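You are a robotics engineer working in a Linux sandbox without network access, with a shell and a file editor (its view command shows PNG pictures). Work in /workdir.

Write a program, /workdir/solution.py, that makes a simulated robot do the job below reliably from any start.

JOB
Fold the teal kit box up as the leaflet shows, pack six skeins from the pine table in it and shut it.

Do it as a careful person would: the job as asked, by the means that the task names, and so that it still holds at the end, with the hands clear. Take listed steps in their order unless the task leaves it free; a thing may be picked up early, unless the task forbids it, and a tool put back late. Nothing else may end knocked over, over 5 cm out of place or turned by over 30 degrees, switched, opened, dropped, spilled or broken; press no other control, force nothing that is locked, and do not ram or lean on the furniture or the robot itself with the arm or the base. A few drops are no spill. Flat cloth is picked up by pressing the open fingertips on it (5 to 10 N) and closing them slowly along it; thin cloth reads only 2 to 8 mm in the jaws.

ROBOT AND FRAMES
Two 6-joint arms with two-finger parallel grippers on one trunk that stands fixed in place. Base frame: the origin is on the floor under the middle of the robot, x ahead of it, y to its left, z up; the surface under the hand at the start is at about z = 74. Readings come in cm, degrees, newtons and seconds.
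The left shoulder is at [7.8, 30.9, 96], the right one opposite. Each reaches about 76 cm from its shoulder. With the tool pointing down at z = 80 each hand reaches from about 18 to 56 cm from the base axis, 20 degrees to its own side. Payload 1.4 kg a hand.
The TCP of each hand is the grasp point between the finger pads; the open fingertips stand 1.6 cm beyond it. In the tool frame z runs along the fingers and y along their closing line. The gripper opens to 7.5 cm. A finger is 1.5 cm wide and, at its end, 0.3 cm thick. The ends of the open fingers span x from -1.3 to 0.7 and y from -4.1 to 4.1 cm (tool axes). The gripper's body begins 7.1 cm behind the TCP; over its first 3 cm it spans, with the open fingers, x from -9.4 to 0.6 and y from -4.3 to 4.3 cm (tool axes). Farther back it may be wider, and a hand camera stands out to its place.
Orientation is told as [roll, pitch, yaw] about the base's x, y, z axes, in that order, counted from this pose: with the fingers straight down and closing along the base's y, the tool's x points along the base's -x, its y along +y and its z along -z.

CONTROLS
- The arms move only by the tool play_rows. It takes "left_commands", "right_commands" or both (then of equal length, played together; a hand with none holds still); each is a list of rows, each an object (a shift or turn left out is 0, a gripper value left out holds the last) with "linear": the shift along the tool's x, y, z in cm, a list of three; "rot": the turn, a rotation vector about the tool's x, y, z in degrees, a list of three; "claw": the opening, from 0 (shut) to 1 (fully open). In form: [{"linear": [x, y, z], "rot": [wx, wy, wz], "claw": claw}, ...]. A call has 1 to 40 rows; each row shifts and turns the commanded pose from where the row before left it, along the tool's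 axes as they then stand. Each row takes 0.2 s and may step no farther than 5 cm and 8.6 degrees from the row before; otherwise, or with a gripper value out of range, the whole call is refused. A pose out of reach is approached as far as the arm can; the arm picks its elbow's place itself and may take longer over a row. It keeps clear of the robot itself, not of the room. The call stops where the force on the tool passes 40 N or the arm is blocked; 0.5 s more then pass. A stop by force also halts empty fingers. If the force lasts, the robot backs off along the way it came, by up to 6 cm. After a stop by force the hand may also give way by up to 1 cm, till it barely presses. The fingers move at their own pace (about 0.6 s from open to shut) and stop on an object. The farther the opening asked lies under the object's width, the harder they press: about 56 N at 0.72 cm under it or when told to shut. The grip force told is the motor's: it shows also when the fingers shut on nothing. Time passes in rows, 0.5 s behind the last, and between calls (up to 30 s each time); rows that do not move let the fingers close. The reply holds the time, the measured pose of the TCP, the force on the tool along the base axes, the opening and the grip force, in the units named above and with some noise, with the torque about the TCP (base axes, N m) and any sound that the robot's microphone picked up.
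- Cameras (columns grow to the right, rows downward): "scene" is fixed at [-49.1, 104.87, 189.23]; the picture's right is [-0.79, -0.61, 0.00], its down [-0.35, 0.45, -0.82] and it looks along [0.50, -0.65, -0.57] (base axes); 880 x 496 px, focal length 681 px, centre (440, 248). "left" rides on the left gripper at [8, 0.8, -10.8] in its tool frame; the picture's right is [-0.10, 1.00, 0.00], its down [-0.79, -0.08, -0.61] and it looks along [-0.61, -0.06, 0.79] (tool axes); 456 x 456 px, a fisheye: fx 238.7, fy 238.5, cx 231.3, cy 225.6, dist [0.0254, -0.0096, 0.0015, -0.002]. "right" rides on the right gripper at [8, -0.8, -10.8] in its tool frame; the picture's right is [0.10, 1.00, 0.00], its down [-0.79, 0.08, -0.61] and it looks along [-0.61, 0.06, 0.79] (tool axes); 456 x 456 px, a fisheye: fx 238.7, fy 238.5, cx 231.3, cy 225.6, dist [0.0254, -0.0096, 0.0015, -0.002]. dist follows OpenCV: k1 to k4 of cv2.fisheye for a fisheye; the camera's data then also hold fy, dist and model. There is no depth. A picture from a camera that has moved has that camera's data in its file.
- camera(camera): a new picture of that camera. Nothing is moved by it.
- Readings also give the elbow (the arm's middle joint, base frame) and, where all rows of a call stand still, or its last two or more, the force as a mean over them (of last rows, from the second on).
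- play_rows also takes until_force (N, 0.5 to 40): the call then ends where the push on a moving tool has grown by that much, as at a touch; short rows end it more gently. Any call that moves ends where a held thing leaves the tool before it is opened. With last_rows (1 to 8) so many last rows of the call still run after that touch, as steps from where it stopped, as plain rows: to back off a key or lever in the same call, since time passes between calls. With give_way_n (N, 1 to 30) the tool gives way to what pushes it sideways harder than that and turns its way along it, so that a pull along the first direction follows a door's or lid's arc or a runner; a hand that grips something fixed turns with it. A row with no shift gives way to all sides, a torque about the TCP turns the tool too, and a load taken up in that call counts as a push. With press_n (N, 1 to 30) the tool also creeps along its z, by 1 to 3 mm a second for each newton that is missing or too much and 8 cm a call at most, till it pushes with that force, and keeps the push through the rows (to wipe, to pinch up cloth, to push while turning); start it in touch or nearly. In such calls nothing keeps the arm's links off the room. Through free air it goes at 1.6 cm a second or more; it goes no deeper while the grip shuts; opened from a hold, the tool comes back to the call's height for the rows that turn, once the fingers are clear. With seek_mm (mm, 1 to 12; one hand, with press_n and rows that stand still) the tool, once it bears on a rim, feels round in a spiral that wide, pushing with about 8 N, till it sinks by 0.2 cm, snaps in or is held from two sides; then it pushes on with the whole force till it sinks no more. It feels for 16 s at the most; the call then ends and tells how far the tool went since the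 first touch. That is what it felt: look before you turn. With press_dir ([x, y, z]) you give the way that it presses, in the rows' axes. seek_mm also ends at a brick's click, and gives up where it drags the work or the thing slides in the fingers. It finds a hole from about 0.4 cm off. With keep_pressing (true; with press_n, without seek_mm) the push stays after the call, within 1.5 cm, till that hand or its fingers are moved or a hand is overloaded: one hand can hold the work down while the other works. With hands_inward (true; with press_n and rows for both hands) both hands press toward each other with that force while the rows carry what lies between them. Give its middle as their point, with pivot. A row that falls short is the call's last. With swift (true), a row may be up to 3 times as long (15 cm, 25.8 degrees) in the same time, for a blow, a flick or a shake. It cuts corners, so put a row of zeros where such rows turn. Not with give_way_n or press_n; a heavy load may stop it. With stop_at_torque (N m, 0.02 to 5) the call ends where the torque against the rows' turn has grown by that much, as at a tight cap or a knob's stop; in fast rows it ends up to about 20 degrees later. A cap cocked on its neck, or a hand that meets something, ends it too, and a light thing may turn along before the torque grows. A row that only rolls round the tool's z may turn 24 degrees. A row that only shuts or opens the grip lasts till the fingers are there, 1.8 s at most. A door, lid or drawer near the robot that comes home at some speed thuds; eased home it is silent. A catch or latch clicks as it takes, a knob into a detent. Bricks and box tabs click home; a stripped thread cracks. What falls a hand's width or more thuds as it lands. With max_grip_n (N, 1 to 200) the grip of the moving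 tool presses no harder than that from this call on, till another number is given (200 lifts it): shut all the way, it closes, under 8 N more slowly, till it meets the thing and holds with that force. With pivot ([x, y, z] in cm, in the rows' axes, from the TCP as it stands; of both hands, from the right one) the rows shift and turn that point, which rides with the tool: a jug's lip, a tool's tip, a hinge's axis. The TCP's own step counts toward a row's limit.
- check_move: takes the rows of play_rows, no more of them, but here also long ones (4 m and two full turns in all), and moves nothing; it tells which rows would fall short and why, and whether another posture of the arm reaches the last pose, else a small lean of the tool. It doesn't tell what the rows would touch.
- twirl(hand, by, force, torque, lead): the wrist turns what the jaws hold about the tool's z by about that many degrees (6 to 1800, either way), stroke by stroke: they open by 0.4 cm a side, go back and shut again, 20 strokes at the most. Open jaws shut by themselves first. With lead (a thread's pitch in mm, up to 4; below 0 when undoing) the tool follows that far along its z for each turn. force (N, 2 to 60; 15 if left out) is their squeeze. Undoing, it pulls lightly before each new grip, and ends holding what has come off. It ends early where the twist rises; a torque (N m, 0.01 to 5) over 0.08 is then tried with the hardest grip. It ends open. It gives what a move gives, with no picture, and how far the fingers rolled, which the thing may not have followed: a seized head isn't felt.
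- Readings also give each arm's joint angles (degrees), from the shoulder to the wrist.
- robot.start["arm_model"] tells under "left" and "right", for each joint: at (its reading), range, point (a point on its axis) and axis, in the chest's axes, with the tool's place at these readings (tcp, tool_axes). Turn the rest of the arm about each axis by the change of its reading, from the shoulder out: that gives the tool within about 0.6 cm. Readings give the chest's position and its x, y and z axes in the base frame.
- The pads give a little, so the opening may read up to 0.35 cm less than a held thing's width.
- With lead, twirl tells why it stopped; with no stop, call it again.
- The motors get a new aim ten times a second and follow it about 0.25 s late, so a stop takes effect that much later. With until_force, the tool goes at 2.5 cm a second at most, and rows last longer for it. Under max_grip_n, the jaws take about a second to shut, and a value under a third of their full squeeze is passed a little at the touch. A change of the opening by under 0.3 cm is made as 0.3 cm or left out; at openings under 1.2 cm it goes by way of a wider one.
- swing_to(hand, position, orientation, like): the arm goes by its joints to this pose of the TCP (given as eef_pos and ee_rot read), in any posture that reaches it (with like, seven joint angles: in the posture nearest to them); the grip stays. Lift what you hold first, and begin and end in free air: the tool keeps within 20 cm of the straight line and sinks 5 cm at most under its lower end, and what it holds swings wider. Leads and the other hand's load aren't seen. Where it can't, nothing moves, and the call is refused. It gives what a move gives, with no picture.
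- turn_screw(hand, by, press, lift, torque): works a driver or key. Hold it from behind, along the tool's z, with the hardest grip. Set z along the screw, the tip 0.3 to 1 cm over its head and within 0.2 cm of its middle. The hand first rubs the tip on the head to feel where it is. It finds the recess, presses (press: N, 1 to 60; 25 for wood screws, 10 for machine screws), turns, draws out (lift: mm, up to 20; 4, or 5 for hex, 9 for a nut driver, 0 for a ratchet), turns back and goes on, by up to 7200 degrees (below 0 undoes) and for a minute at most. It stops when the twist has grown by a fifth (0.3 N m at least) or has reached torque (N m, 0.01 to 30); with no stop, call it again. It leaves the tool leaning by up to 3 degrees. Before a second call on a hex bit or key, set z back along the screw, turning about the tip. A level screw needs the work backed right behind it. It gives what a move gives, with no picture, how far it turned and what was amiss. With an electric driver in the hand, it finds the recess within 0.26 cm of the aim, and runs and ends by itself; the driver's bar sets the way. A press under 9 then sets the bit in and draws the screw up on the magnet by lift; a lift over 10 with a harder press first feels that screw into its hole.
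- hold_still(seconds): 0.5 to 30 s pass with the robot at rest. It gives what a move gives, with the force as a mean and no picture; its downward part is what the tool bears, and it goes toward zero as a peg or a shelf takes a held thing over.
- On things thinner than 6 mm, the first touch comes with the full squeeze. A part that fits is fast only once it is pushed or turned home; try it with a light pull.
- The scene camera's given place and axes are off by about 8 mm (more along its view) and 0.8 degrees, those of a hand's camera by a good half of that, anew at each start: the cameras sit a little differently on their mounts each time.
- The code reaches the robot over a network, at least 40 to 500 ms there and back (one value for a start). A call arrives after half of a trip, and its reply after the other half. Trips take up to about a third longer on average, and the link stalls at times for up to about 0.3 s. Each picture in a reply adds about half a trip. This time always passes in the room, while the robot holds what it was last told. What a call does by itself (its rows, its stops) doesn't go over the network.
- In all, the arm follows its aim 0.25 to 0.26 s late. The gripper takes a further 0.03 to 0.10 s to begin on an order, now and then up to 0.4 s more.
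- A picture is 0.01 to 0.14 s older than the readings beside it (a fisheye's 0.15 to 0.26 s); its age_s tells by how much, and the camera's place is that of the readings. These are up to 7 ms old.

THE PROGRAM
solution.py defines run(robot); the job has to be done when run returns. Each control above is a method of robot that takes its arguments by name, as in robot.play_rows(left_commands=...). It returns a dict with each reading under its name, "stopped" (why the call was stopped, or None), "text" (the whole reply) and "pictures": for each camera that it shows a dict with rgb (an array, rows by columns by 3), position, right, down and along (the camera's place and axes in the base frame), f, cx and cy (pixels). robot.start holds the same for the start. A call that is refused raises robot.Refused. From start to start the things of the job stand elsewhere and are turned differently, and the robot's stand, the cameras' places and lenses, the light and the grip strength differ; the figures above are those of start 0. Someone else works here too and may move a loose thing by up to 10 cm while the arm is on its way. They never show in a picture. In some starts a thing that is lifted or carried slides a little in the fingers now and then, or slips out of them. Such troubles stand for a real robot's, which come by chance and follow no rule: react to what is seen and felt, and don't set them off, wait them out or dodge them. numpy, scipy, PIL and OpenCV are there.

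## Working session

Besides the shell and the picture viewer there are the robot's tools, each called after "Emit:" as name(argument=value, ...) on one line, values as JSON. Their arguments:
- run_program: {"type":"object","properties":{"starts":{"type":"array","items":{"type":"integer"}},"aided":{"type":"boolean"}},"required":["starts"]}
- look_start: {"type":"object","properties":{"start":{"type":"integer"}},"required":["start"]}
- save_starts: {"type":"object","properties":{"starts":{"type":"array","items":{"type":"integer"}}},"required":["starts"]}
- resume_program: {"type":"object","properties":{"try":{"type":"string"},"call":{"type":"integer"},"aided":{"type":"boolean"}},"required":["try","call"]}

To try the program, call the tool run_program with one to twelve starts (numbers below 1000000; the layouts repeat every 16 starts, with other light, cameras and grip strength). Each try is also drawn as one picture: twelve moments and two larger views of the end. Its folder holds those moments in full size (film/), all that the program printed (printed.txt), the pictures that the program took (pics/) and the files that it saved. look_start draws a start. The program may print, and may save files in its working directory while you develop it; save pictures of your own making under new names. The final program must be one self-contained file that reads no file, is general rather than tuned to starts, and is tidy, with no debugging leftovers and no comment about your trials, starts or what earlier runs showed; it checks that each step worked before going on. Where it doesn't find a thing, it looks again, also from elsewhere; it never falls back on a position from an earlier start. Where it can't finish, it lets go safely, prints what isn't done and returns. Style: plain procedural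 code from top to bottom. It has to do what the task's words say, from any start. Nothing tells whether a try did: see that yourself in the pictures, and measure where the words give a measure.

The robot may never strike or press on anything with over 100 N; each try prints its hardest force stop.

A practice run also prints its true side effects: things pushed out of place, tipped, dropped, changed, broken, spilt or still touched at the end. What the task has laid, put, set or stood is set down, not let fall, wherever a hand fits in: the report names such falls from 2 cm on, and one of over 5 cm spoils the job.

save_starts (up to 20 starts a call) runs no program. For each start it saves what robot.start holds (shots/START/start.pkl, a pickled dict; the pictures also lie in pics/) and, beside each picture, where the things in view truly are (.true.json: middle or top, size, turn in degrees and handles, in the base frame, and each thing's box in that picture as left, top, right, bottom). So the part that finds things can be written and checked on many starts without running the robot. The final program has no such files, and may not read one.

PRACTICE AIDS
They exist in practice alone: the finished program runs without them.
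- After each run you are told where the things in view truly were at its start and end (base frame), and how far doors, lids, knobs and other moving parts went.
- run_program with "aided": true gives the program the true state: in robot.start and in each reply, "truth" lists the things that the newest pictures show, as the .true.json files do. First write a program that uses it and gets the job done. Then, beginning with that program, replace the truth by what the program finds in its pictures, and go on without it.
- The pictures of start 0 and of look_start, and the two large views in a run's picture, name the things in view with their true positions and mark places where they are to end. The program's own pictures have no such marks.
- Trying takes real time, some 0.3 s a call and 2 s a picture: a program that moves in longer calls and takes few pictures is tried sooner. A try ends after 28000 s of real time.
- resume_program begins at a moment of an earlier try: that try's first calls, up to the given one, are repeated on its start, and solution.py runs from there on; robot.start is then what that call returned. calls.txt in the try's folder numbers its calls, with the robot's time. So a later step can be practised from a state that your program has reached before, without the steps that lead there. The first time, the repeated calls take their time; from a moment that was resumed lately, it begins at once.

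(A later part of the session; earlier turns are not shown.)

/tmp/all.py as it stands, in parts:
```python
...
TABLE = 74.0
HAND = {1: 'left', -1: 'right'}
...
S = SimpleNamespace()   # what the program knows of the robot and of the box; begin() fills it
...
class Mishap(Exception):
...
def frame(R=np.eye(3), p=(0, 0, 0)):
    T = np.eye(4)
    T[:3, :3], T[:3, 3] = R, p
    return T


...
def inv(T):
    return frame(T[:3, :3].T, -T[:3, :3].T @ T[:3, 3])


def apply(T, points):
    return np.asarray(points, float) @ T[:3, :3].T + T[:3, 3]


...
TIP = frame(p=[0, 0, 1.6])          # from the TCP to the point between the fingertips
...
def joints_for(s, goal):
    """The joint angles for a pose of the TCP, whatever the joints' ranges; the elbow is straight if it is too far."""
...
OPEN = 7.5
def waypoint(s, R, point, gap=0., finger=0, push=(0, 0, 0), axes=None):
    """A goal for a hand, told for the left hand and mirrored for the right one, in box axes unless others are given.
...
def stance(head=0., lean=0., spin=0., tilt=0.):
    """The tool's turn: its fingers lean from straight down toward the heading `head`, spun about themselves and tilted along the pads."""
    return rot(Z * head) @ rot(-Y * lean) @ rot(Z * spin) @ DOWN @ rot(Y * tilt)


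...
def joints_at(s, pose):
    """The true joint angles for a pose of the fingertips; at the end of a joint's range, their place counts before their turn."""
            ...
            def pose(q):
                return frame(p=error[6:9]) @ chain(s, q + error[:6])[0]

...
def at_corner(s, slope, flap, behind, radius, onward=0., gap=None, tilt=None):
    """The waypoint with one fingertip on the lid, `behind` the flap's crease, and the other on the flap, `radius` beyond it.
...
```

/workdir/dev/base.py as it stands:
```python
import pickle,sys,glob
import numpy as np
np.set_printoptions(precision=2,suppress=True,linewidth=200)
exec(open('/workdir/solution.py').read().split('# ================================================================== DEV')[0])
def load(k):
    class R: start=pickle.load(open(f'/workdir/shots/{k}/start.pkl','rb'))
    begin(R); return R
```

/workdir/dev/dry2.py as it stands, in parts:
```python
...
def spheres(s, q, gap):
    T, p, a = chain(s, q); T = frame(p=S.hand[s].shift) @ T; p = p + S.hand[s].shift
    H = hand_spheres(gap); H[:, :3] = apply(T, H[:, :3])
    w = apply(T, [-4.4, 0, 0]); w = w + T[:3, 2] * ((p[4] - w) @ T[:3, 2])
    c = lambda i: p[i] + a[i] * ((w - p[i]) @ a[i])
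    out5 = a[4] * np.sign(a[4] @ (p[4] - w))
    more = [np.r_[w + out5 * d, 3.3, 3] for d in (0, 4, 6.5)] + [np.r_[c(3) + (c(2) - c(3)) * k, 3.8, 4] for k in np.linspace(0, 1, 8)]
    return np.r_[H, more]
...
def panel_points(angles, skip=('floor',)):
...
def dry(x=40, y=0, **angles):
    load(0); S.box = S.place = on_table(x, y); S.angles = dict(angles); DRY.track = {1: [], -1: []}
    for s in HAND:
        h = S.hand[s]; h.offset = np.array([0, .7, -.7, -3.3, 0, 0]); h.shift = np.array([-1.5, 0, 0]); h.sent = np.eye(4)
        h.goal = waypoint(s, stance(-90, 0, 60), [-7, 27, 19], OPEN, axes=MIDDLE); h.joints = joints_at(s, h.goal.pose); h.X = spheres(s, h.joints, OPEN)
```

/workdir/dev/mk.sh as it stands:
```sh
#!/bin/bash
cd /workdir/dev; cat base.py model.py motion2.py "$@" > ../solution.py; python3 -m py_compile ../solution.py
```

```bash
cd /workdir; cat > tmp/d2.py <<'EOF'
exec(open('/workdir/dev/base.py').read()); exec(open('/workdir/dev/dry2.py').read())
cases=[]
base={**{('side',s):90 for s in HAND},**{(n,s):90 for s in HAND for n in ('front ear','back ear','wing')},'front':90,'rim':80,'inner':99,'back':89,'flap':95}
for y in (0,2):
    dry(34.5,y,back=44); s=1
    T=[spheres(s,joints_at(s,w.pose),w.gap) for w in [at_corner(s,*a) for a in ((115,98,2.8,2.4),(130,105,3.2,3),(145,112,4,3.3),(158,112,4.5,3.2),(170,105,4.5,1.8))]+[at_corner(s,171,90,4,1.3,0,OPEN,0),waypoint(s,stance(-90,25),[-3,0,5],OPEN,1)]]
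    cases.append((S.box,np.concatenate(T),cKDTree(apply(S.box,np.concatenate([panel_points({**base,'lid':l}) for l in (25,55,90)])))))
def score(v):
    out=[]
    for box,O,tree in cases:
        w=waypoint(-1,stance(*v[2:5]),[7.4,v[0],v[1]],axes=box); h=S.hand[-1]
        q=joints_for(-1,frame(p=-h.shift)@w.pose@inv(TIP)); Xs=spheres(-1,q,0); q=q-h.offset
        hands=(np.linalg.norm(Xs[:,None,:3]-O[:,:3],axis=2)-Xs[:,None,3]-O[:,3]).min()
        far=np.linalg.norm(Xs[:,:3]-w.pose[:3,3],axis=1)
        bx=((tree.query(Xs[:,:3])[0]-Xs[:,3])-.08*np.minimum(far,12))[far>1.5].min(); Y_=Xs[Xs[:,4]>0]; tab=(Y_[:,2]-Y_[:,3]-TABLE).min()
        lim=np.minimum(q-S.arm[-1].range[:,0],S.arm[-1].range[:,1]-q).min()
        out.append((hands,bx,tab,lim,-(Xs[:,0]+Xs[:,3]-.5*(Xs[:,2]-74)).max()))
    hands,bx,tab,lim,xm=np.min(out,0)
    return min(hands-3.8,bx*3,tab-2.5,(lim-2)/3,xm+53),(hands,bx,tab,lim,xm)
print(np.round(score(np.array([0,2.8,-104,58,0.]))[1],1))
for seed in range(5):
    rng=np.random.default_rng(seed); lo=np.array([-.5,2,-180,0,-180]); hi=np.array([1,3.6,180,80,180]); best=(-99,np.array([0,2.8,-104,58,0.]),None)
    for i in range(1000):
        v=rng.uniform(lo,hi) if i<400 and seed else np.clip(best[1]+rng.normal(size=5)*[.5,.5,15,6,20]*rng.choice([.2,1]),lo,hi)
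        sc,info=score(v)
        if sc>best[0]: best=(sc,v,info)
    print(best[1].round(1),np.round(best[2],1))
EOF
time python3 tmp/d2.py
```

```text
[  2.2  -1.   -0.4  31.1 -47.6]
[   0.6    2.5 -115.3   51.4   58.3] [  4.5   0.2   4.5  20.5 -52.4]
[  -0.5    3.4 -114.8   56.3   51.9] [  4.5   0.2   3.5  20.8 -52.3]
[   0.9    3.2 -117.2   53.5   44. ] [  4.6   0.3   3.3  20.  -51.8]
[   0.1    3.3 -115.2   55.4   49.7] [  4.7   0.3   3.4  21.8 -52.2]
[   0.3    3.3 -116.1   53.9   50.8] [  4.6   0.3   3.9  19.5 -52.2]
real	1m4.765s
user	0m52.443s
sys	0m11.788s
```

```bash
cd /workdir; ls; ls src dev x tmp | head -100; wc -l src/*.py; cat mk.sh
```

```text
__pycache__
dev
exp.sh
mk.sh
pics
runs
shots
solution.py
src
start0
tmp
x
dev:
L.sh
base.py
calfit.py
coll.py
dry.py
dry2.py
e0.py
e1.py
e10.py
e11.py
e12.py
e2.py
e3.py
e4.py
e5.py
e6.py
e7.py
e8.py
e9.py
edges.py
f1.py
f2.py
f3.py
f4.py
f5.py
f6.py
fitflat.py
geo.py
kfit.py
last.sh
log.txt
mk.sh
model.py
motion0.py
motion1.py
motion2.py
plan.py
prof.py
relook.py
shots.pkl
show.py
state_front.pkl
state_half.pkl
state_rolled.pkl
tips.py
v.sh
view.py

src:
a_geometry.py
b_card.py
c_vision.py
d_motion.py
dev.py
e_seeing.py
f_space.py
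g_walls.py
h_front.py
i_back.py
j_pack.py
k_shut.py
t_cal.py
t_cal2.py
t_cal3.py
t_cal4.py
t_cal5.py
t_flat.py
t_map.py
t_map2.py
z_run.py

tmp:
cal.pkl
d1.py
d2.py
f.png
flat.pkl
leaf.png
m.py
sc0.png
sc1.png
sc2.png
sc3.png
v.png

x:
maps.py
plat.py
  140 src/a_geometry.py
  107 src/b_card.py
  181 src/c_vision.py
  187 src/d_motion.py
  119 src/dev.py
  139 src/e_seeing.py
  193 src/f_space.py
  102 src/g_walls.py
  104 src/h_front.py
  186 src/i_back.py
   33 src/j_pack.py
   58 src/k_shut.py
   39 src/t_cal.py
   32 src/t_cal2.py
   45 src/t_cal3.py
   11 src/t_cal4.py
   43 src/t_cal5.py
   24 src/t_flat.py
   12 src/t_map.py
   28 src/t_map2.py
   49 src/z_run.py
 1832 total
#!/bin/bash
# mk.sh [dev [UNTIL]] : build solution.py from src
cd /workdir; cat src/[a-z]_*.py > /tmp/all.py 2>/dev/null
cat $(ls src/[a-su-z]_*.py) > solution.py
if [ "$1" = dev ]; then cat src/dev.py >> solution.py; echo "UNTIL = '$2'" >> solution.py; fi
python3 -m py_compile solution.py && wc -l solution.py
```

```bash
cd /workdir; cat src/a_geometry.py src/b_card.py
```

```text
"""Fold the teal kit box as its leaflet shows, pack six skeins in it and shut it.

Lengths are in cm, angles in degrees and forces in N. A hand is named by its side s: 1 is the left one, -1 the right one.
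Box axes: the origin is on the table under the middle of the floor panel, x runs toward the lid and y to the left.
"""
from types import SimpleNamespace

import cv2
import numpy as np
from scipy.ndimage import binary_fill_holes, distance_transform_edt, label, map_coordinates
from scipy.optimize import least_squares
from scipy.spatial.transform import Rotation

TABLE = 74.0
HAND = {1: 'left', -1: 'right'}
X, Y, Z = np.eye(3)

S = SimpleNamespace()   # what the program knows of the robot and of the box; begin() fills it


class GiveUp(Exception):
    """The job can't go on; the text tells why."""


class Mishap(Exception):
    """A step has gone wrong in a way that another try may mend."""


# ------------------------------------------------------------------ frames

def sind(a):
    return np.sin(np.radians(a))


def cosd(a):
    return np.cos(np.radians(a))


def unit(v):
    return v / np.maximum(np.linalg.norm(v, axis=-1, keepdims=True), 1e-9)


def rot(vector):
    """The matrix of a rotation vector."""
    return cv2.Rodrigues(np.radians(np.array(vector, float)))[0]


def rotvec(R):
    return Rotation.from_matrix(R).as_rotvec(degrees=True)


def frame(R=np.eye(3), p=(0, 0, 0)):
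    T = np.eye(4)
    T[:3, :3], T[:3, 3] = R, p
    return T


def nudge(v):
    """The frame of a shift v[:3] and a turn v[3:]."""
    return frame(rot(v[3:6]), v[:3])


def hinge(vector, point):
    """The frame of a turn about a point."""
    R = rot(vector)
    return frame(R, point - R @ point)


def on_table(x, y, heading=0.):
    return frame(rot(Z * heading), [x, y, TABLE])


def heading_of(T):
    return np.degrees(np.arctan2(T[1, 0], T[0, 0]))


def inv(T):
    return frame(T[:3, :3].T, -T[:3, :3].T @ T[:3, 3])


def apply(T, points):
    return np.asarray(points, float) @ T[:3, :3].T + T[:3, 3]


def blend(A, B, share):
    turn = rotvec(A[:3, :3].T @ B[:3, :3])
    return frame(A[:3, :3] @ rot(turn * share), A[:3, 3] + (B[:3, 3] - A[:3, 3]) * share)


# ------------------------------------------------------------------ arms

DOWN = np.diag([-1., 1., -1.])
TIP = frame(p=[0, 0, 1.6])          # from the TCP to the point between the fingertips
JOINTS = [0, 1, 3, 4, 5, 6]         # the readings that are real joints
STRAIGHTEST = 30                    # the elbow is kept bent, for near full stretch the arm is unsteady


def arm_model(start, s):
    model = start['arm_model'][HAND[s]]
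    chest = frame(np.array(start['chest axes']).T, start['chest position'])
    tool = frame(Rotation.from_matrix(np.array(model['tool_axes']).T).as_matrix(), model['tcp'])
    limits = np.array(model['range'], float)[JOINTS]
    limits[2, 0] = STRAIGHTEST
    return SimpleNamespace(at=np.array(model['at'])[JOINTS], range=limits, tool=chest @ tool,
                           point=apply(chest, np.array(model['point'])[JOINTS]),
                           axis=unit(np.array(model['axis'])[JOINTS] @ chest[:3, :3].T))


def chain(s, q):
    """The pose of the TCP at these joint angles, and a point on each joint's axis, and the axes."""
    arm, T, points, axes = S.arm[s], np.eye(4), [], []
    for axis, point, angle in zip(arm.axis, arm.point, q - arm.at):
        points.append(apply(T, point))
        axes.append(T[:3, :3] @ axis)
        T = T @ hinge(axis * angle, point)
    return T @ arm.tool, np.array(points), np.array(axes)


def joints_for(s, goal):
    """The joint angles for a pose of the TCP, whatever the joints' ranges; the elbow is straight if it is too far."""
    def flat(v):
        return complex(v[2], v[0])

    T0, p, a = S.straight[s]
    wrist0 = np.array([p[4, 0], p[5, 1], p[5, 2]])
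    wrist = apply(goal @ inv(T0), wrist0) - p[0]
    turn = np.degrees(np.arctan2(wrist[1], wrist[0]))
    pitch, yaw, roll = Rotation.from_matrix(rot(-Z * turn) @ goal[:3, :3] @ T0[:3, :3].T).as_euler('YZX', degrees=True)
    upper, fore = flat(p[2] - p[1]), flat(p[3] - p[2])
    span = complex(wrist[2], np.hypot(*wrist[:2])) - flat(p[1] - p[0]) - flat(wrist0 - p[3]) * np.exp(1j * np.radians(pitch))
    cosine = (abs(span) ** 2 - abs(upper) ** 2 - abs(fore) ** 2) / (2 * abs(upper) * abs(fore))
    bend = np.arccos(np.clip(cosine, -1, 1)) - np.angle(fore / upper)
    lean, bend = np.degrees([np.angle(span / (upper + fore * np.exp(1j * bend))), bend])
    return np.array([turn * a[0, 2], lean, 90 + bend, pitch - lean - bend, 90 + yaw * a[4, 2], roll * a[5, 0]])


def read_pose(reply, s):
    turn = Rotation.from_euler('xyz', reply[HAND[s] + '_ee_rot'], degrees=True).as_matrix()
    return frame(turn @ DOWN, reply[HAND[s] + '_eef_pos'])


# ------------------------------------------------------------------ the card

CARD = 0.25


def panel_table():
    """For each panel: its parent, a point on its crease, the way from the crease into it, and its outline when flat."""
    def whole(*half):
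        return list(half) + [(x, -y) for x, y in half[::-1]]

    table = {'floor': (None, None, None, whole((-6.9, 9.65), (6.9, 9.65))),
             'front': ('floor', (-6.9, 0), (-1, 0), whole((-11.6, 9.65), (-6.9, 9.65))),
             'rim': ('front', (-11.6, 0), (-1, 0), whole((-12.3, 9.35), (-11.6, 9.35))),
             'inner': ('rim', (-12.3, 0), (-1, 0), whole((-16.75, 3.65), (-17, 3.8), (-17, 6.8), (-16.75, 6.95), (-16.75, 9.2), (-12.3, 9.35))),
             'back': ('floor', (6.9, 0), (1, 0), whole((6.9, 9.65), (11.6, 9.65))),
             'lid': ('back', (11.6, 0), (1, 0), whole((11.6, 9.3), (24.4, 9.3))),
             'flap': ('lid', (24.4, 0), (1, 0), whole((24.4, 8.7), (28.2, 7.6)))}
    for s in HAND:
        for name, parent, at, way, outline in (
                ('side', 'floor', (0, 9.65), (0, 1), [(-6.55, 14.35), (6.55, 14.35), (6.55, 9.65), (-6.55, 9.65)]),
                ('front ear', ('side', s), (-6.55, 0), (-1, 0), [(-12.4, 13.2), (-10.8, 14.2), (-6.55, 14.2), (-6.55, 9.95), (-12.4, 9.95)]),
                ('back ear', ('side', s), (6.55, 0), (1, 0), [(6.55, 14.2), (10.3, 14.2), (11.9, 13.2), (11.9, 9.95), (6.55, 9.95)]),
                ('wing', 'lid', (0, 9.3), (0, 1), [(12.3, 9.3), (12.3, 9.8), (13.6, 11.4), (16.4, 13.1), (22.3, 13.1), (23.8, 9.7), (23.8, 9.3)])):
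            table[name, s] = (parent, (at[0], s * at[1]), (way[0], s * way[1]), [(x, s * y) for x, y in outline][::s])
    return table


PANELS = panel_table()
INDEX = {name: k for k, name in enumerate(PANELS)}


def cell(points):
    """Row and column of points of the flat blank in BLANK."""
    return tuple(np.clip(np.rint((np.moveaxis(np.asarray(points)[..., :2], -1, 0) + 32) * 20), 0, 1279).astype(int))


def draw_blank():
    """A map of the flat blank that holds each panel's index, and -1 off the card."""
    blank = np.full((1280, 1280), -1, np.int16)
    for name, panel in PANELS.items():
        cv2.fillPoly(blank, [np.column_stack(cell(panel[3])[::-1]).astype(np.int32)], INDEX[name])
    return blank


BLANK = draw_blank()


def sample_edges():
    """Points along the panels' outlines: their panel, place, outward normal, and whether the card is cut there."""
    rows = []
    for name, panel in PANELS.items():
        outline = np.array(panel[3])
        for a, b in zip(outline, np.roll(outline, -1, 0)):
            length = np.linalg.norm(b - a)
            normal = np.array([a[1] - b[1], b[0] - a[0]]) / length
            count = int(length / .7) if length > 1 else 0
            rows += [[INDEX[name], *(a + (b - a) * (k + .7) / (count + .4)), 0, *normal, 0] for k in range(count)]
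    rows = np.array(rows)
    return SimpleNamespace(panel=rows[:, 0].astype(int), point=rows[:, 1:4], normal=rows[:, 4:7],
                           cut=BLANK[cell(rows[:, 1:4] + .12 * rows[:, 4:7])] < 0)


def sample_faces():
    """Points spread over the panels."""
    grid = np.array([(x, y, CARD / 2) for x in np.arange(-16, 28, 1.35) for y in np.linspace(-13.4, 13.4, 19)])
    grid = grid[BLANK[cell(grid)] >= 0]
    return SimpleNamespace(panel=BLANK[cell(grid)], point=grid)


EDGES, FACES = sample_edges(), sample_faces()


def panel_frames(angles):
    """For each panel the frame that takes points of the flat blank to where they are with the creases at these angles."""
    frames = [np.eye(4)]
    for name, (parent, at, way, _) in list(PANELS.items())[1:]:
        fold = hinge(np.array([way[1], -way[0], 0]) * angles.get(name, 0), np.array([*at, CARD / 2]))
        frames.append(frames[INDEX[parent]] @ fold)
    return np.array(frames)


def placed(frames, panels, points, shift=1):
    """Where points of the flat blank (or directions, with shift 0) are on the folded card."""
    return np.einsum('nij,nj->ni', frames[panels, :3, :3], points) + shift * frames[panels, :3, 3]


def carried_by(crease):
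    """The indices of the panels that turn with a crease."""
    names = [crease]
    for name, panel in PANELS.items():
        if panel[0] in names:
            names.append(name)
    return [INDEX[name] for name in names]


def card_distance(frames, eye, targets, own=None):
    """How far from the eye the rays toward the targets meet the card, apart from each target's own panel."""
    starts = np.einsum('pji,pj->pi', frames[:, :3, :3], eye - frames[:, :3, 3])
    ways = np.einsum('pji,nj->npi', frames[:, :3, :3], unit(targets - eye))
    far = (CARD / 2 - starts[:, 2]) / (ways[..., 2] + 1e-9)
    panels = np.arange(len(frames))
    hit = (far > 0) & (BLANK[cell(starts + ways * far[..., None])] == panels)
    if own is not None:
        hit &= own[:, None] != panels
    return np.where(hit, far, np.inf).min(1)
```

```bash
cd /workdir; cat src/c_vision.py src/d_motion.py
```

```text
# ------------------------------------------------------------------ pictures

def make_view(picture):
    """A picture with what the searches need of it: how teal it is, and where it shows card, wood, skeins or other things."""
    rgb = cv2.GaussianBlur(picture['rgb'].astype(np.float32), (0, 0), .6)
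    red, green, blue = np.moveaxis(rgb, -1, 0)
    level = rgb.mean(-1) + 12
    teal = (green + blue) / 2 - red
    card = (green - red > .27 * level) & (blue - green < .45 * teal + 4) & (blue > red - 2)
    wood = (red - blue > .4 * level) & (green - blue > .35 * (red - blue)) & (red > .95 * green)
    other = cv2.morphologyEx((~card & ~wood).astype(np.uint8), cv2.MORPH_OPEN, cv2.getStructuringElement(cv2.MORPH_ELLIPSE, (11, 11)))
    axes = np.array([picture['right'], picture['down'], picture['along']]).T
    return SimpleNamespace(teal=teal, level=level, card=card, wood=wood, other=cv2.dilate(other, np.ones((3, 3))) > 0,
                           red=red - green > .75 * level, pink=(red - green > .6 * level) & (blue - green > .08 * level),
                           pose=frame(Rotation.from_matrix(axes).as_matrix(), picture['position']), dist=picture['dist'],
                           focal=np.array([picture['f'], picture['fy']]), centre=np.array([picture['cx'], picture['cy']]))


def distortion(view, angle):
    return 1 + sum(k * angle ** (2 * n + 2) for n, k in enumerate(view.dist))


def pixels(view, camera, points):
    """Where a camera with this frame shows the points."""
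    p = apply(inv(camera), points)
    off = np.hypot(p[..., 0], p[..., 1]) + 1e-9
    angle = np.minimum(np.arctan2(off, p[..., 2]), 1.5)
    return p[..., :2] * (angle * distortion(view, angle) / off)[..., None] * view.focal + view.centre


def rays(view, camera, uv):
    xy = (uv - view.centre) / view.focal
    angle = bent = np.linalg.norm(xy, axis=-1) + 1e-9
    for _ in range(5):
        angle = bent / distortion(view, angle)
    return np.concatenate([xy * (np.sin(angle) / bent)[..., None], np.cos(angle)[..., None]], -1) @ camera[:3, :3].T


def lookup(image, uv, order=0, outside=0):
    return map_coordinates(image, [uv[..., 1], uv[..., 0]], order=order, cval=outside)


def expected_edges(view, camera, angles, panels=None):
    """The points where a camera (in box axes) should see a teal face end, with their pixels and the way out in the picture."""
    pick = slice(None) if panels is None else np.isin(EDGES.panel, panels)
    panel, point, cut = EDGES.panel[pick], EDGES.point[pick].copy(), EDGES.cut[pick]
    frames, eye = panel_frames(angles), camera[:3, 3]
    out, up = placed(frames, panel, EDGES.normal[pick], 0), frames[panel, :3, 2]
    top = np.sum((eye - placed(frames, panel, point)) * up, 1) > CARD / 2
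    point[:, 2] = CARD * top
    place = placed(frames, panel, point)
    far = np.linalg.norm(place - eye, axis=1)
    across = unit(np.cross(np.cross(out, up), place - eye))
    across *= np.sign(np.sum(across * out, 1))[:, None]
    cut_width = np.maximum(np.sum(across * up, 1) * np.where(top, -CARD, CARD), 0)
    pixel = far / view.focal[0]
    hidden = card_distance(frames, eye, place - .1 * out, panel) < far - .3
    backed = np.isfinite(card_distance(frames, eye, place + across * (cut_width + 2.5 * pixel)[:, None], panel))
    uv = pixels(view, camera, place)
    along = unit(pixels(view, camera, place + .05 * np.cross(out, up)) - uv)
    way = np.column_stack([along[:, 1], -along[:, 0]])
    way *= np.sign(np.sum((pixels(view, camera, place + .05 * across) - uv) * way, 1))[:, None]
    use = ~hidden & (~backed | cut & (cut_width > .7 * pixel)) & np.all((uv > 4) & (uv < len(view.teal) - 5), 1)
    return SimpleNamespace(panel=panel[use], point=point[use], uv=uv[use], way=way[use], backed=backed[use])


def find_edges(view, edges, span):
    """How far out from each expected point the teal ends, within span pixels, and how clearly (0 for not at all, up to 1)."""
    steps = np.arange(-span - 3, span + 3.1, .5)
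    uv = edges.uv[:, None] + edges.way[:, None] * steps[:, None]
    teal = lookup(view.teal, uv, 1)
    fall = teal[:, 4:-8] - teal[:, 8:-4]
    clear = fall / np.maximum(teal[:, 1:-11], 12) * lookup(view.card, uv[:, 1:-11])
    clear *= ~lookup(view.other, uv[:, 12:], outside=1) & (edges.backed[:, None] | ~lookup(view.card, uv[:, 12:]))
    peak = np.pad((fall[:, 1:-1] >= fall[:, :-2]) & (fall[:, 1:-1] > fall[:, 2:]), ((0, 0), (1, 1)))
    clear = np.clip(clear * peak / np.where(edges.backed, .5, .9)[:, None], 0, 1)
    best = np.argmax(clear / (1 + (steps[6:-6] / span) ** 2), 1)
    rows = np.arange(len(best))
    before, at, after = (fall[rows, np.clip(best + k, 0, fall.shape[1] - 1)] for k in (-1, 0, 1))
    return steps[best + 6] + .25 * (before - after) / np.minimum(before - 2 * at + after, -1e-6), clear[rows, best]


def face_pixels(view, camera, angles):
    return pixels(view, camera, placed(panel_frames(angles), FACES.panel, FACES.point))


def fit_card(view, camera, angles, doubt, spans, free=(), panels=None):
    """Fit the card to a picture.

    camera is the first guess of the camera in box axes, angles that of the creases, of which the free ones may change.
    doubt tells how far off the guess may be: the box by a shift and a turn, then the camera by a shift and a turn.
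    """
    prior = np.r_[doubt[0], doubt[0], doubt[1], [doubt[2]] * 3, [doubt[3]] * 3, [10.] * len(free)]

    def unpack(v):
        box = frame(rot(Z * v[2]), [v[0], v[1], 0])
        return box, inv(box) @ camera @ nudge(v[3:9]), {**angles, **{n: angles.get(n, 0) + d for n, d in zip(free, v[9:])}}

    def offsets(v):
        _, eye, creases = unpack(v)
        uv = pixels(view, eye, placed(panel_frames(creases), edges.panel, edges.point))
        return np.sum((uv - edges.uv) * edges.way, 1)

    v = np.zeros(len(prior))
    for span in spans:
        edges = expected_edges(view, *unpack(v)[1:], panels)
        found, clear = find_edges(view, edges, span)
        slopes = np.column_stack([offsets(v + step) * 100 for step in np.eye(len(v)) / 100])
        weight, change = (clear > .35) * clear * np.where(edges.backed, .4, 1) / max(1, span / 4) ** 2, np.zeros(len(v))
        for width in span * np.array([1, .6, .4, .3, .25]):
            share = weight / (1 + ((found - slopes @ change) / width) ** 2) ** 2
            firmness = slopes.T @ (slopes * share[:, None]) + np.diag(prior ** -2.)
            change = np.linalg.solve(firmness, slopes.T @ (share * found) - v / prior ** 2)
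        v = v + change
    box, eye, creases = unpack(v)
    matched = (clear > .35) & (np.abs(found - slopes @ change) < 1.2)
    seen = ~lookup(view.other, edges.uv + 3 * edges.way) & ~lookup(view.other, edges.uv - 3 * edges.way)
    spread = np.sqrt(np.diag(np.linalg.inv(firmness)))
    faces = face_pixels(view, eye, creases)[slice(None) if panels is None else np.isin(FACES.panel, panels)]
    return SimpleNamespace(box=box, camera=eye, angles=creases, matched=matched.sum(), share=(matched & seen).sum() / max(seen.sum(), 1),
                           astray=lookup(view.wood, faces).sum() / max(lookup(view.card, faces).sum(), 1),
                           spread=spread[:3], unsure=dict(zip(free, spread[9:])))


def search_box(view, camera, angles, shift, turn):
    """The move of the box along the table, within these bounds, that best puts card on teal and its surroundings on wood."""
    frames, eye = panel_frames(angles), camera[:3, 3]
    inside = placed(frames, FACES.panel, FACES.point)[::2]
    grid = np.array([(x, y, 0) for x in np.arange(-24, 36, 2.) for y in np.arange(-22, 23, 2.)])
    clear = np.isinf(card_distance(frames, eye, grid))
    near = np.linalg.norm(grid[:, None, :2] - inside[:, :2], axis=2).min(1) < 5
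    points, signs = np.r_[inside, grid[clear & near]], np.r_[np.ones(len(inside)), -np.ones(np.sum(clear & near))]
    evidence = view.card.astype(np.float32) - view.wood
    best = np.zeros(3)
    for reach, step, swing, stride in ((shift, 1.5, turn, 6), (1.5, .5, 6, 2)):
        shifts = best[:2] + np.mgrid[-reach:reach + .01:step, -reach:reach + .01:step].reshape(2, -1).T
        tries = []
        for angle in best[2] + np.arange(-swing, swing + 1, stride):
            moved = (points @ rot(Z * angle).T)[None] + np.pad(shifts, ((0, 0), (0, 1)))[:, None]
            scores = lookup(evidence, pixels(view, camera, moved)) @ signs
            tries.append((scores.max(), *shifts[scores.argmax()], angle))
        best = np.array(max(tries)[1:])
    return frame(rot(Z * best[2]), [best[0], best[1], 0])


def agreement(view, camera, angles):
    """How well the card, with the creases at these angles, agrees with a picture: by its edges, and by not covering wood."""
    edges = expected_edges(view, camera, angles)
    seen = ~lookup(view.other, edges.uv)
    return np.sum((find_edges(view, edges, 2)[1] - .3)[seen]) - lookup(view.wood, face_pixels(view, camera, angles)).sum()


MAP_STEP = .25
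MAP = np.moveaxis(np.mgrid[10:90:MAP_STEP, -60:50:MAP_STEP, TABLE:TABLE + 1], 0, -1)[:, :, 0]
SKEIN_RADIUS, SKEIN_HEIGHT = 2.4, 2.7


def on_map(image, points):
    """The values of a map of the table at these points."""
    return lookup(image, (np.asarray(points)[..., 1::-1] - MAP[0, 0, 1::-1]) / MAP_STEP, 1)


def skeins_in(view, camera, floor=0.):
    """The middles of the skeins that a picture shows whole, if they lie at this height over the table."""
    uv = pixels(view, camera, MAP + Z * (floor + SKEIN_HEIGHT / 2))
    wool = (lookup(view.red.astype(np.float32), uv, 1) > .5).astype(np.uint8)
    for outline in cv2.findContours(wool, cv2.RETR_EXTERNAL, cv2.CHAIN_APPROX_SIMPLE)[0]:
        single = cv2.minEnclosingCircle(outline)[1] * MAP_STEP < 1.8 * SKEIN_RADIUS
        cv2.fillPoly(wool, [cv2.convexHull(outline) if single else outline], 1)
    pink, depth, found = lookup(view.pink, uv), distance_transform_edt(wool) * MAP_STEP, []
    while depth.max() > .85 * SKEIN_RADIUS:
        radius = depth.max()
        off = np.linalg.norm(MAP - MAP[np.unravel_index(depth.argmax(), depth.shape)], axis=-1)
        core = np.maximum(depth - radius + .5, 0) * (off < SKEIN_RADIUS)
        if radius < 1.35 * SKEIN_RADIUS and pink[off < SKEIN_RADIUS].mean() > .35:
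            found.append(np.tensordot(core, MAP, 2) / core.sum())
        depth[off < 1.5 * SKEIN_RADIUS] = 0
    return found


# ------------------------------------------------------------------ moving the hands

STIFF = np.array([80., 80, 80, 10, 10, 10])         # of the joints, in N m for each radian
DRAG = np.array([.2, .68, .42, .28, .32, .3])       # how far friction keeps a moving joint behind its command
PLAY = np.array([.16, .11, .05, .04, .08, .06])     # how far a link trails its motor
SAG = np.array([0, -.2, .17, -.13, 0, 0])           # what the arm's weight adds to the lag
OPEN = 7.5


def waypoint(s, R, point, gap=0., finger=0, push=(0, 0, 0), axes=None):
    """A goal for a hand, told for the left hand and mirrored for the right one, in box axes unless others are given.

    The tool is turned as R with its jaws gap apart. The fingertip on the side `finger` of the tool's y (0: the point between
    the tips) is at `point`, and is to press with the force `push` on what it meets there.
    """
    axes, mirror, side = S.box if axes is None else axes, np.array([1, s, 1]), s * finger * gap / 2
    pose = axes @ frame(R * np.outer(mirror, mirror), mirror * point) @ frame(p=-Y * side)
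    return SimpleNamespace(pose=pose, gap=gap, side=side, push=axes[:3, :3] @ (mirror * push))


def stance(head=0., lean=0., spin=0., tilt=0.):
    """The tool's turn: its fingers lean from straight down toward the heading `head`, spun about themselves and tilted along the pads."""
    return rot(Z * head) @ rot(-Y * lean) @ rot(Z * spin) @ DOWN @ rot(Y * tilt)


def between(a, b, share):
    return SimpleNamespace(pose=blend(a.pose, b.pose, share), gap=a.gap + (b.gap - a.gap) * share,
                           side=a.side + (b.side - a.side) * share, push=a.push + (b.push - a.push) * share)


def true_joints(s, reply=None, hand=None):
    hand = hand or S.hand[s]
    return joints_for(s, read_pose(reply or S.reply, s)) + hand.offset - PLAY * np.clip(hand.way, -1, 1)


def true_pose(s):
    return frame(p=S.hand[s].shift) @ chain(s, true_joints(s))[0]


def fingertip(s):
    """Where the fingertip that the hand's last waypoint named has got to, in the box axes of the left hand."""
    return apply(inv(S.box) @ true_pose(s) @ TIP, Y * S.hand[s].goal.side) * [1, s, 1]


def opening(s):
    return S.reply[HAND[s] + '_opening']


def joints_at(s, pose):
    """The true joint angles for a pose of the fingertips; at the end of a joint's range, their place counts before their turn."""
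    def miss(q):
        D = inv(goal) @ chain(s, q)[0] @ TIP
        return np.r_[D[:3, 3], rotvec(D[:3, :3]) / 50]

    goal = frame(p=-S.hand[s].shift) @ pose
    low, high = (S.arm[s].range + [1.5, -1.5]).T + S.hand[s].offset
    free = joints_for(s, goal @ inv(TIP))
    within = np.clip(free, low + .01, high - .01)
    return free if np.all(free == within) else least_squares(miss, within, bounds=(low, high), xtol=1e-4, max_nfev=12).x


def command_for(s, goal):
    """The pose to command for a waypoint, with allowance for the arm's errors, its friction and its give under the push."""
    hand, q = S.hand[s], joints_at(s, goal.pose)
    hand.way = np.clip(hand.way + 3 * (q - hand.joints) / DRAG, np.minimum(hand.way, -1), np.maximum(hand.way, 1))
    hand.joints = q
    _, points, axes = chain(s, q)
    torque = np.cross(axes, apply(goal.pose, Y * goal.side) - hand.shift - points) @ goal.push / 100
    motor = q - hand.offset + SAG + DRAG * hand.way + PLAY * np.clip(hand.way, -1, 1) + np.degrees(torque / STIFF)
    return chain(s, np.clip(motor, *(S.arm[s].range + [.5, -.5]).T))[0]


def start_afresh(s):
    """Go on from where the hand is measured to be."""
    hand = S.hand[s]
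    hand.sent, hand.joints = read_pose(S.reply, s), true_joints(s)
    hand.goal = SimpleNamespace(pose=true_pose(s) @ TIP, gap=hand.goal.gap, side=0., push=np.zeros(3))


def call(control, **arguments):
    S.reply = getattr(S.robot, control)(**arguments)
    S.clicks += S.reply['text'].count('click')
    return S.reply


def play(paths, carrying=False):
    """Run the hands through their lists of waypoints, which are equally long, with a row or more for each."""
    while min(map(len, paths.values())):
        rows, reached, before = {s: [] for s in paths}, [], {s: S.hand[s].goal for s in HAND}
        for k, goals in enumerate(zip(*paths.values())):
            if len(reached) > 34:
                break
            commands = {s: command_for(s, goal) for s, goal in zip(paths, goals)}
            steps = {s: inv(S.hand[s].sent) @ commands[s] for s in paths}
            count = 1 + int(max(max(np.linalg.norm(rotvec(D[:3, :3])) / 8.4, np.linalg.norm(D[:3, 3]) / 4.8) for D in steps.values()))
            for s, goal in zip(paths, goals):
                for n in range(count):
                    D = inv(blend(np.eye(4), steps[s], n / count)) @ blend(np.eye(4), steps[s], (n + 1) / count)
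                    rows[s].append({'linear': D[:3, 3].tolist(), 'rot': rotvec(D[:3, :3]).tolist(), 'claw': min(goal.gap / OPEN, 1.)})
                S.hand[s].sent, S.hand[s].goal = commands[s], goal
            reached += [k + 1] * count
        reply = call('play_rows', **{HAND[s] + '_commands': rows[s] for s in paths})
        stop, done = reply['stopped'] or '', reached[-1]
        for s in HAND:
            if stop or HAND[s] + ' hand out of reach' in reply['text']:
                start_afresh(s)
        if 'held thing' in stop and not carrying:
            # Card that the jaws only brush counts as a held thing, so both hands take up their ways again.
            done = reached[int(stop.split('row ')[1].split()[0]) - 1] - 1
            paths = {s: paths.get(s) or [before[s]] * max(map(len, paths.values())) for s in HAND}
        elif stop or 'hand out of reach' in reply['text']:
            raise Mishap(stop or 'a hand fell short')
        paths = {s: path[done:] for s, path in paths.items()}


def move(routes, speed=15., carrying=False):
    """Move hands in straight lines through equally many waypoints, at up to `speed` cm a second."""
    paths, last = {s: [] for s in routes}, [S.hand[s].goal for s in routes]
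    for goals in zip(*routes.values()):
        count = 1 + int(max(max(np.linalg.norm(a.pose[:3, 3] - b.pose[:3, 3]) / (.2 * speed), abs(a.gap - b.gap) / 2.5,
                                np.linalg.norm(rotvec(a.pose[:3, :3].T @ b.pose[:3, :3])) / min(7.5, .8 * speed),
                                np.linalg.norm(a.push - b.push) / 5) for a, b in zip(last, goals)))
        for s, a, b in zip(routes, last, goals):
            paths[s] += [between(a, b, (n + 1) / count) for n in range(count)]
        last = goals
    play(paths, carrying)


def go(s, *goals, speed=15., carrying=False):
    move({s: goals}, speed, carrying)


def travel(s, goal, speed=25., carrying=False):
    """Move through free air in a straight line, turning the wrist the way round that its joints allow."""
    start = S.hand[s].goal
    first, last = joints_at(s, start.pose), joints_at(s, goal.pose)
    route = [between(start, goal, share) for share in (1 / 3, 2 / 3)]
    for k, step in enumerate(route):
        step.pose[:3, :3] = chain(s, first + (last - first) * (k + 1) / 3)[0][:3, :3]
    go(s, *route, goal, goal, speed=speed, carrying=carrying)


def settle(s, tolerance=.15):
    """Bring a free hand closer to its waypoint than friction has left it."""
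    hand = S.hand[s]
    for _ in range(3):
        if np.linalg.norm((true_pose(s) @ TIP - hand.goal.pose)[:3, 3]) < tolerance:
            return
        miss = hand.joints - true_joints(s)
        give = joints_for(s, hand.sent) - joints_for(s, read_pose(S.reply, s)) - SAG
        hand.way = np.where(np.abs(miss) > .08, np.sign(miss) * np.clip(np.sign(miss) * give / DRAG, 1, 3), hand.way)
        play({s: [hand.goal]})


def grip(s, gap=0., force=200):
    """Set the jaws and wait for them; they press with `force` at the most."""
    goal = S.hand[s].goal
    S.hand[s].goal = SimpleNamespace(**{**vars(goal), 'gap': gap})
    if call('play_rows', **{HAND[s] + '_commands': [{'claw': gap / OPEN}]}, max_grip_n=force)['stopped']:
        goals = {side: [S.hand[side].goal] for side in HAND}
        for side in HAND:
            start_afresh(side)
        move(goals)


def wait(seconds):
    call('hold_still', seconds=seconds)


def rise(s, height, gap=None):
    """Stop pressing and go straight up till the fingertips are this high over the table."""
    goal = S.hand[s].goal
    lift = Z * max(0, TABLE + height - goal.pose[2, 3])
    go(s, *[SimpleNamespace(pose=frame(p=way) @ goal.pose, gap=goal.gap if gap is None else gap, side=0., push=np.zeros(3))
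            for way in (0 * lift, lift)])


MIDDLE = on_table(39, 0)


def home(s):
    travel(s, waypoint(s, stance(-90, 0, 60), [-7, 27, 19], OPEN, axes=MIDDLE))
    sent = S.hand[s].sent       # rows are steps, and one that fell a little short isn't told; this sets the command outright
    call('swing_to', hand=HAND[s], position=sent[:3, 3].tolist(),
         orientation=Rotation.from_matrix(sent[:3, :3] @ DOWN).as_euler('xyz', degrees=True).tolist())
```

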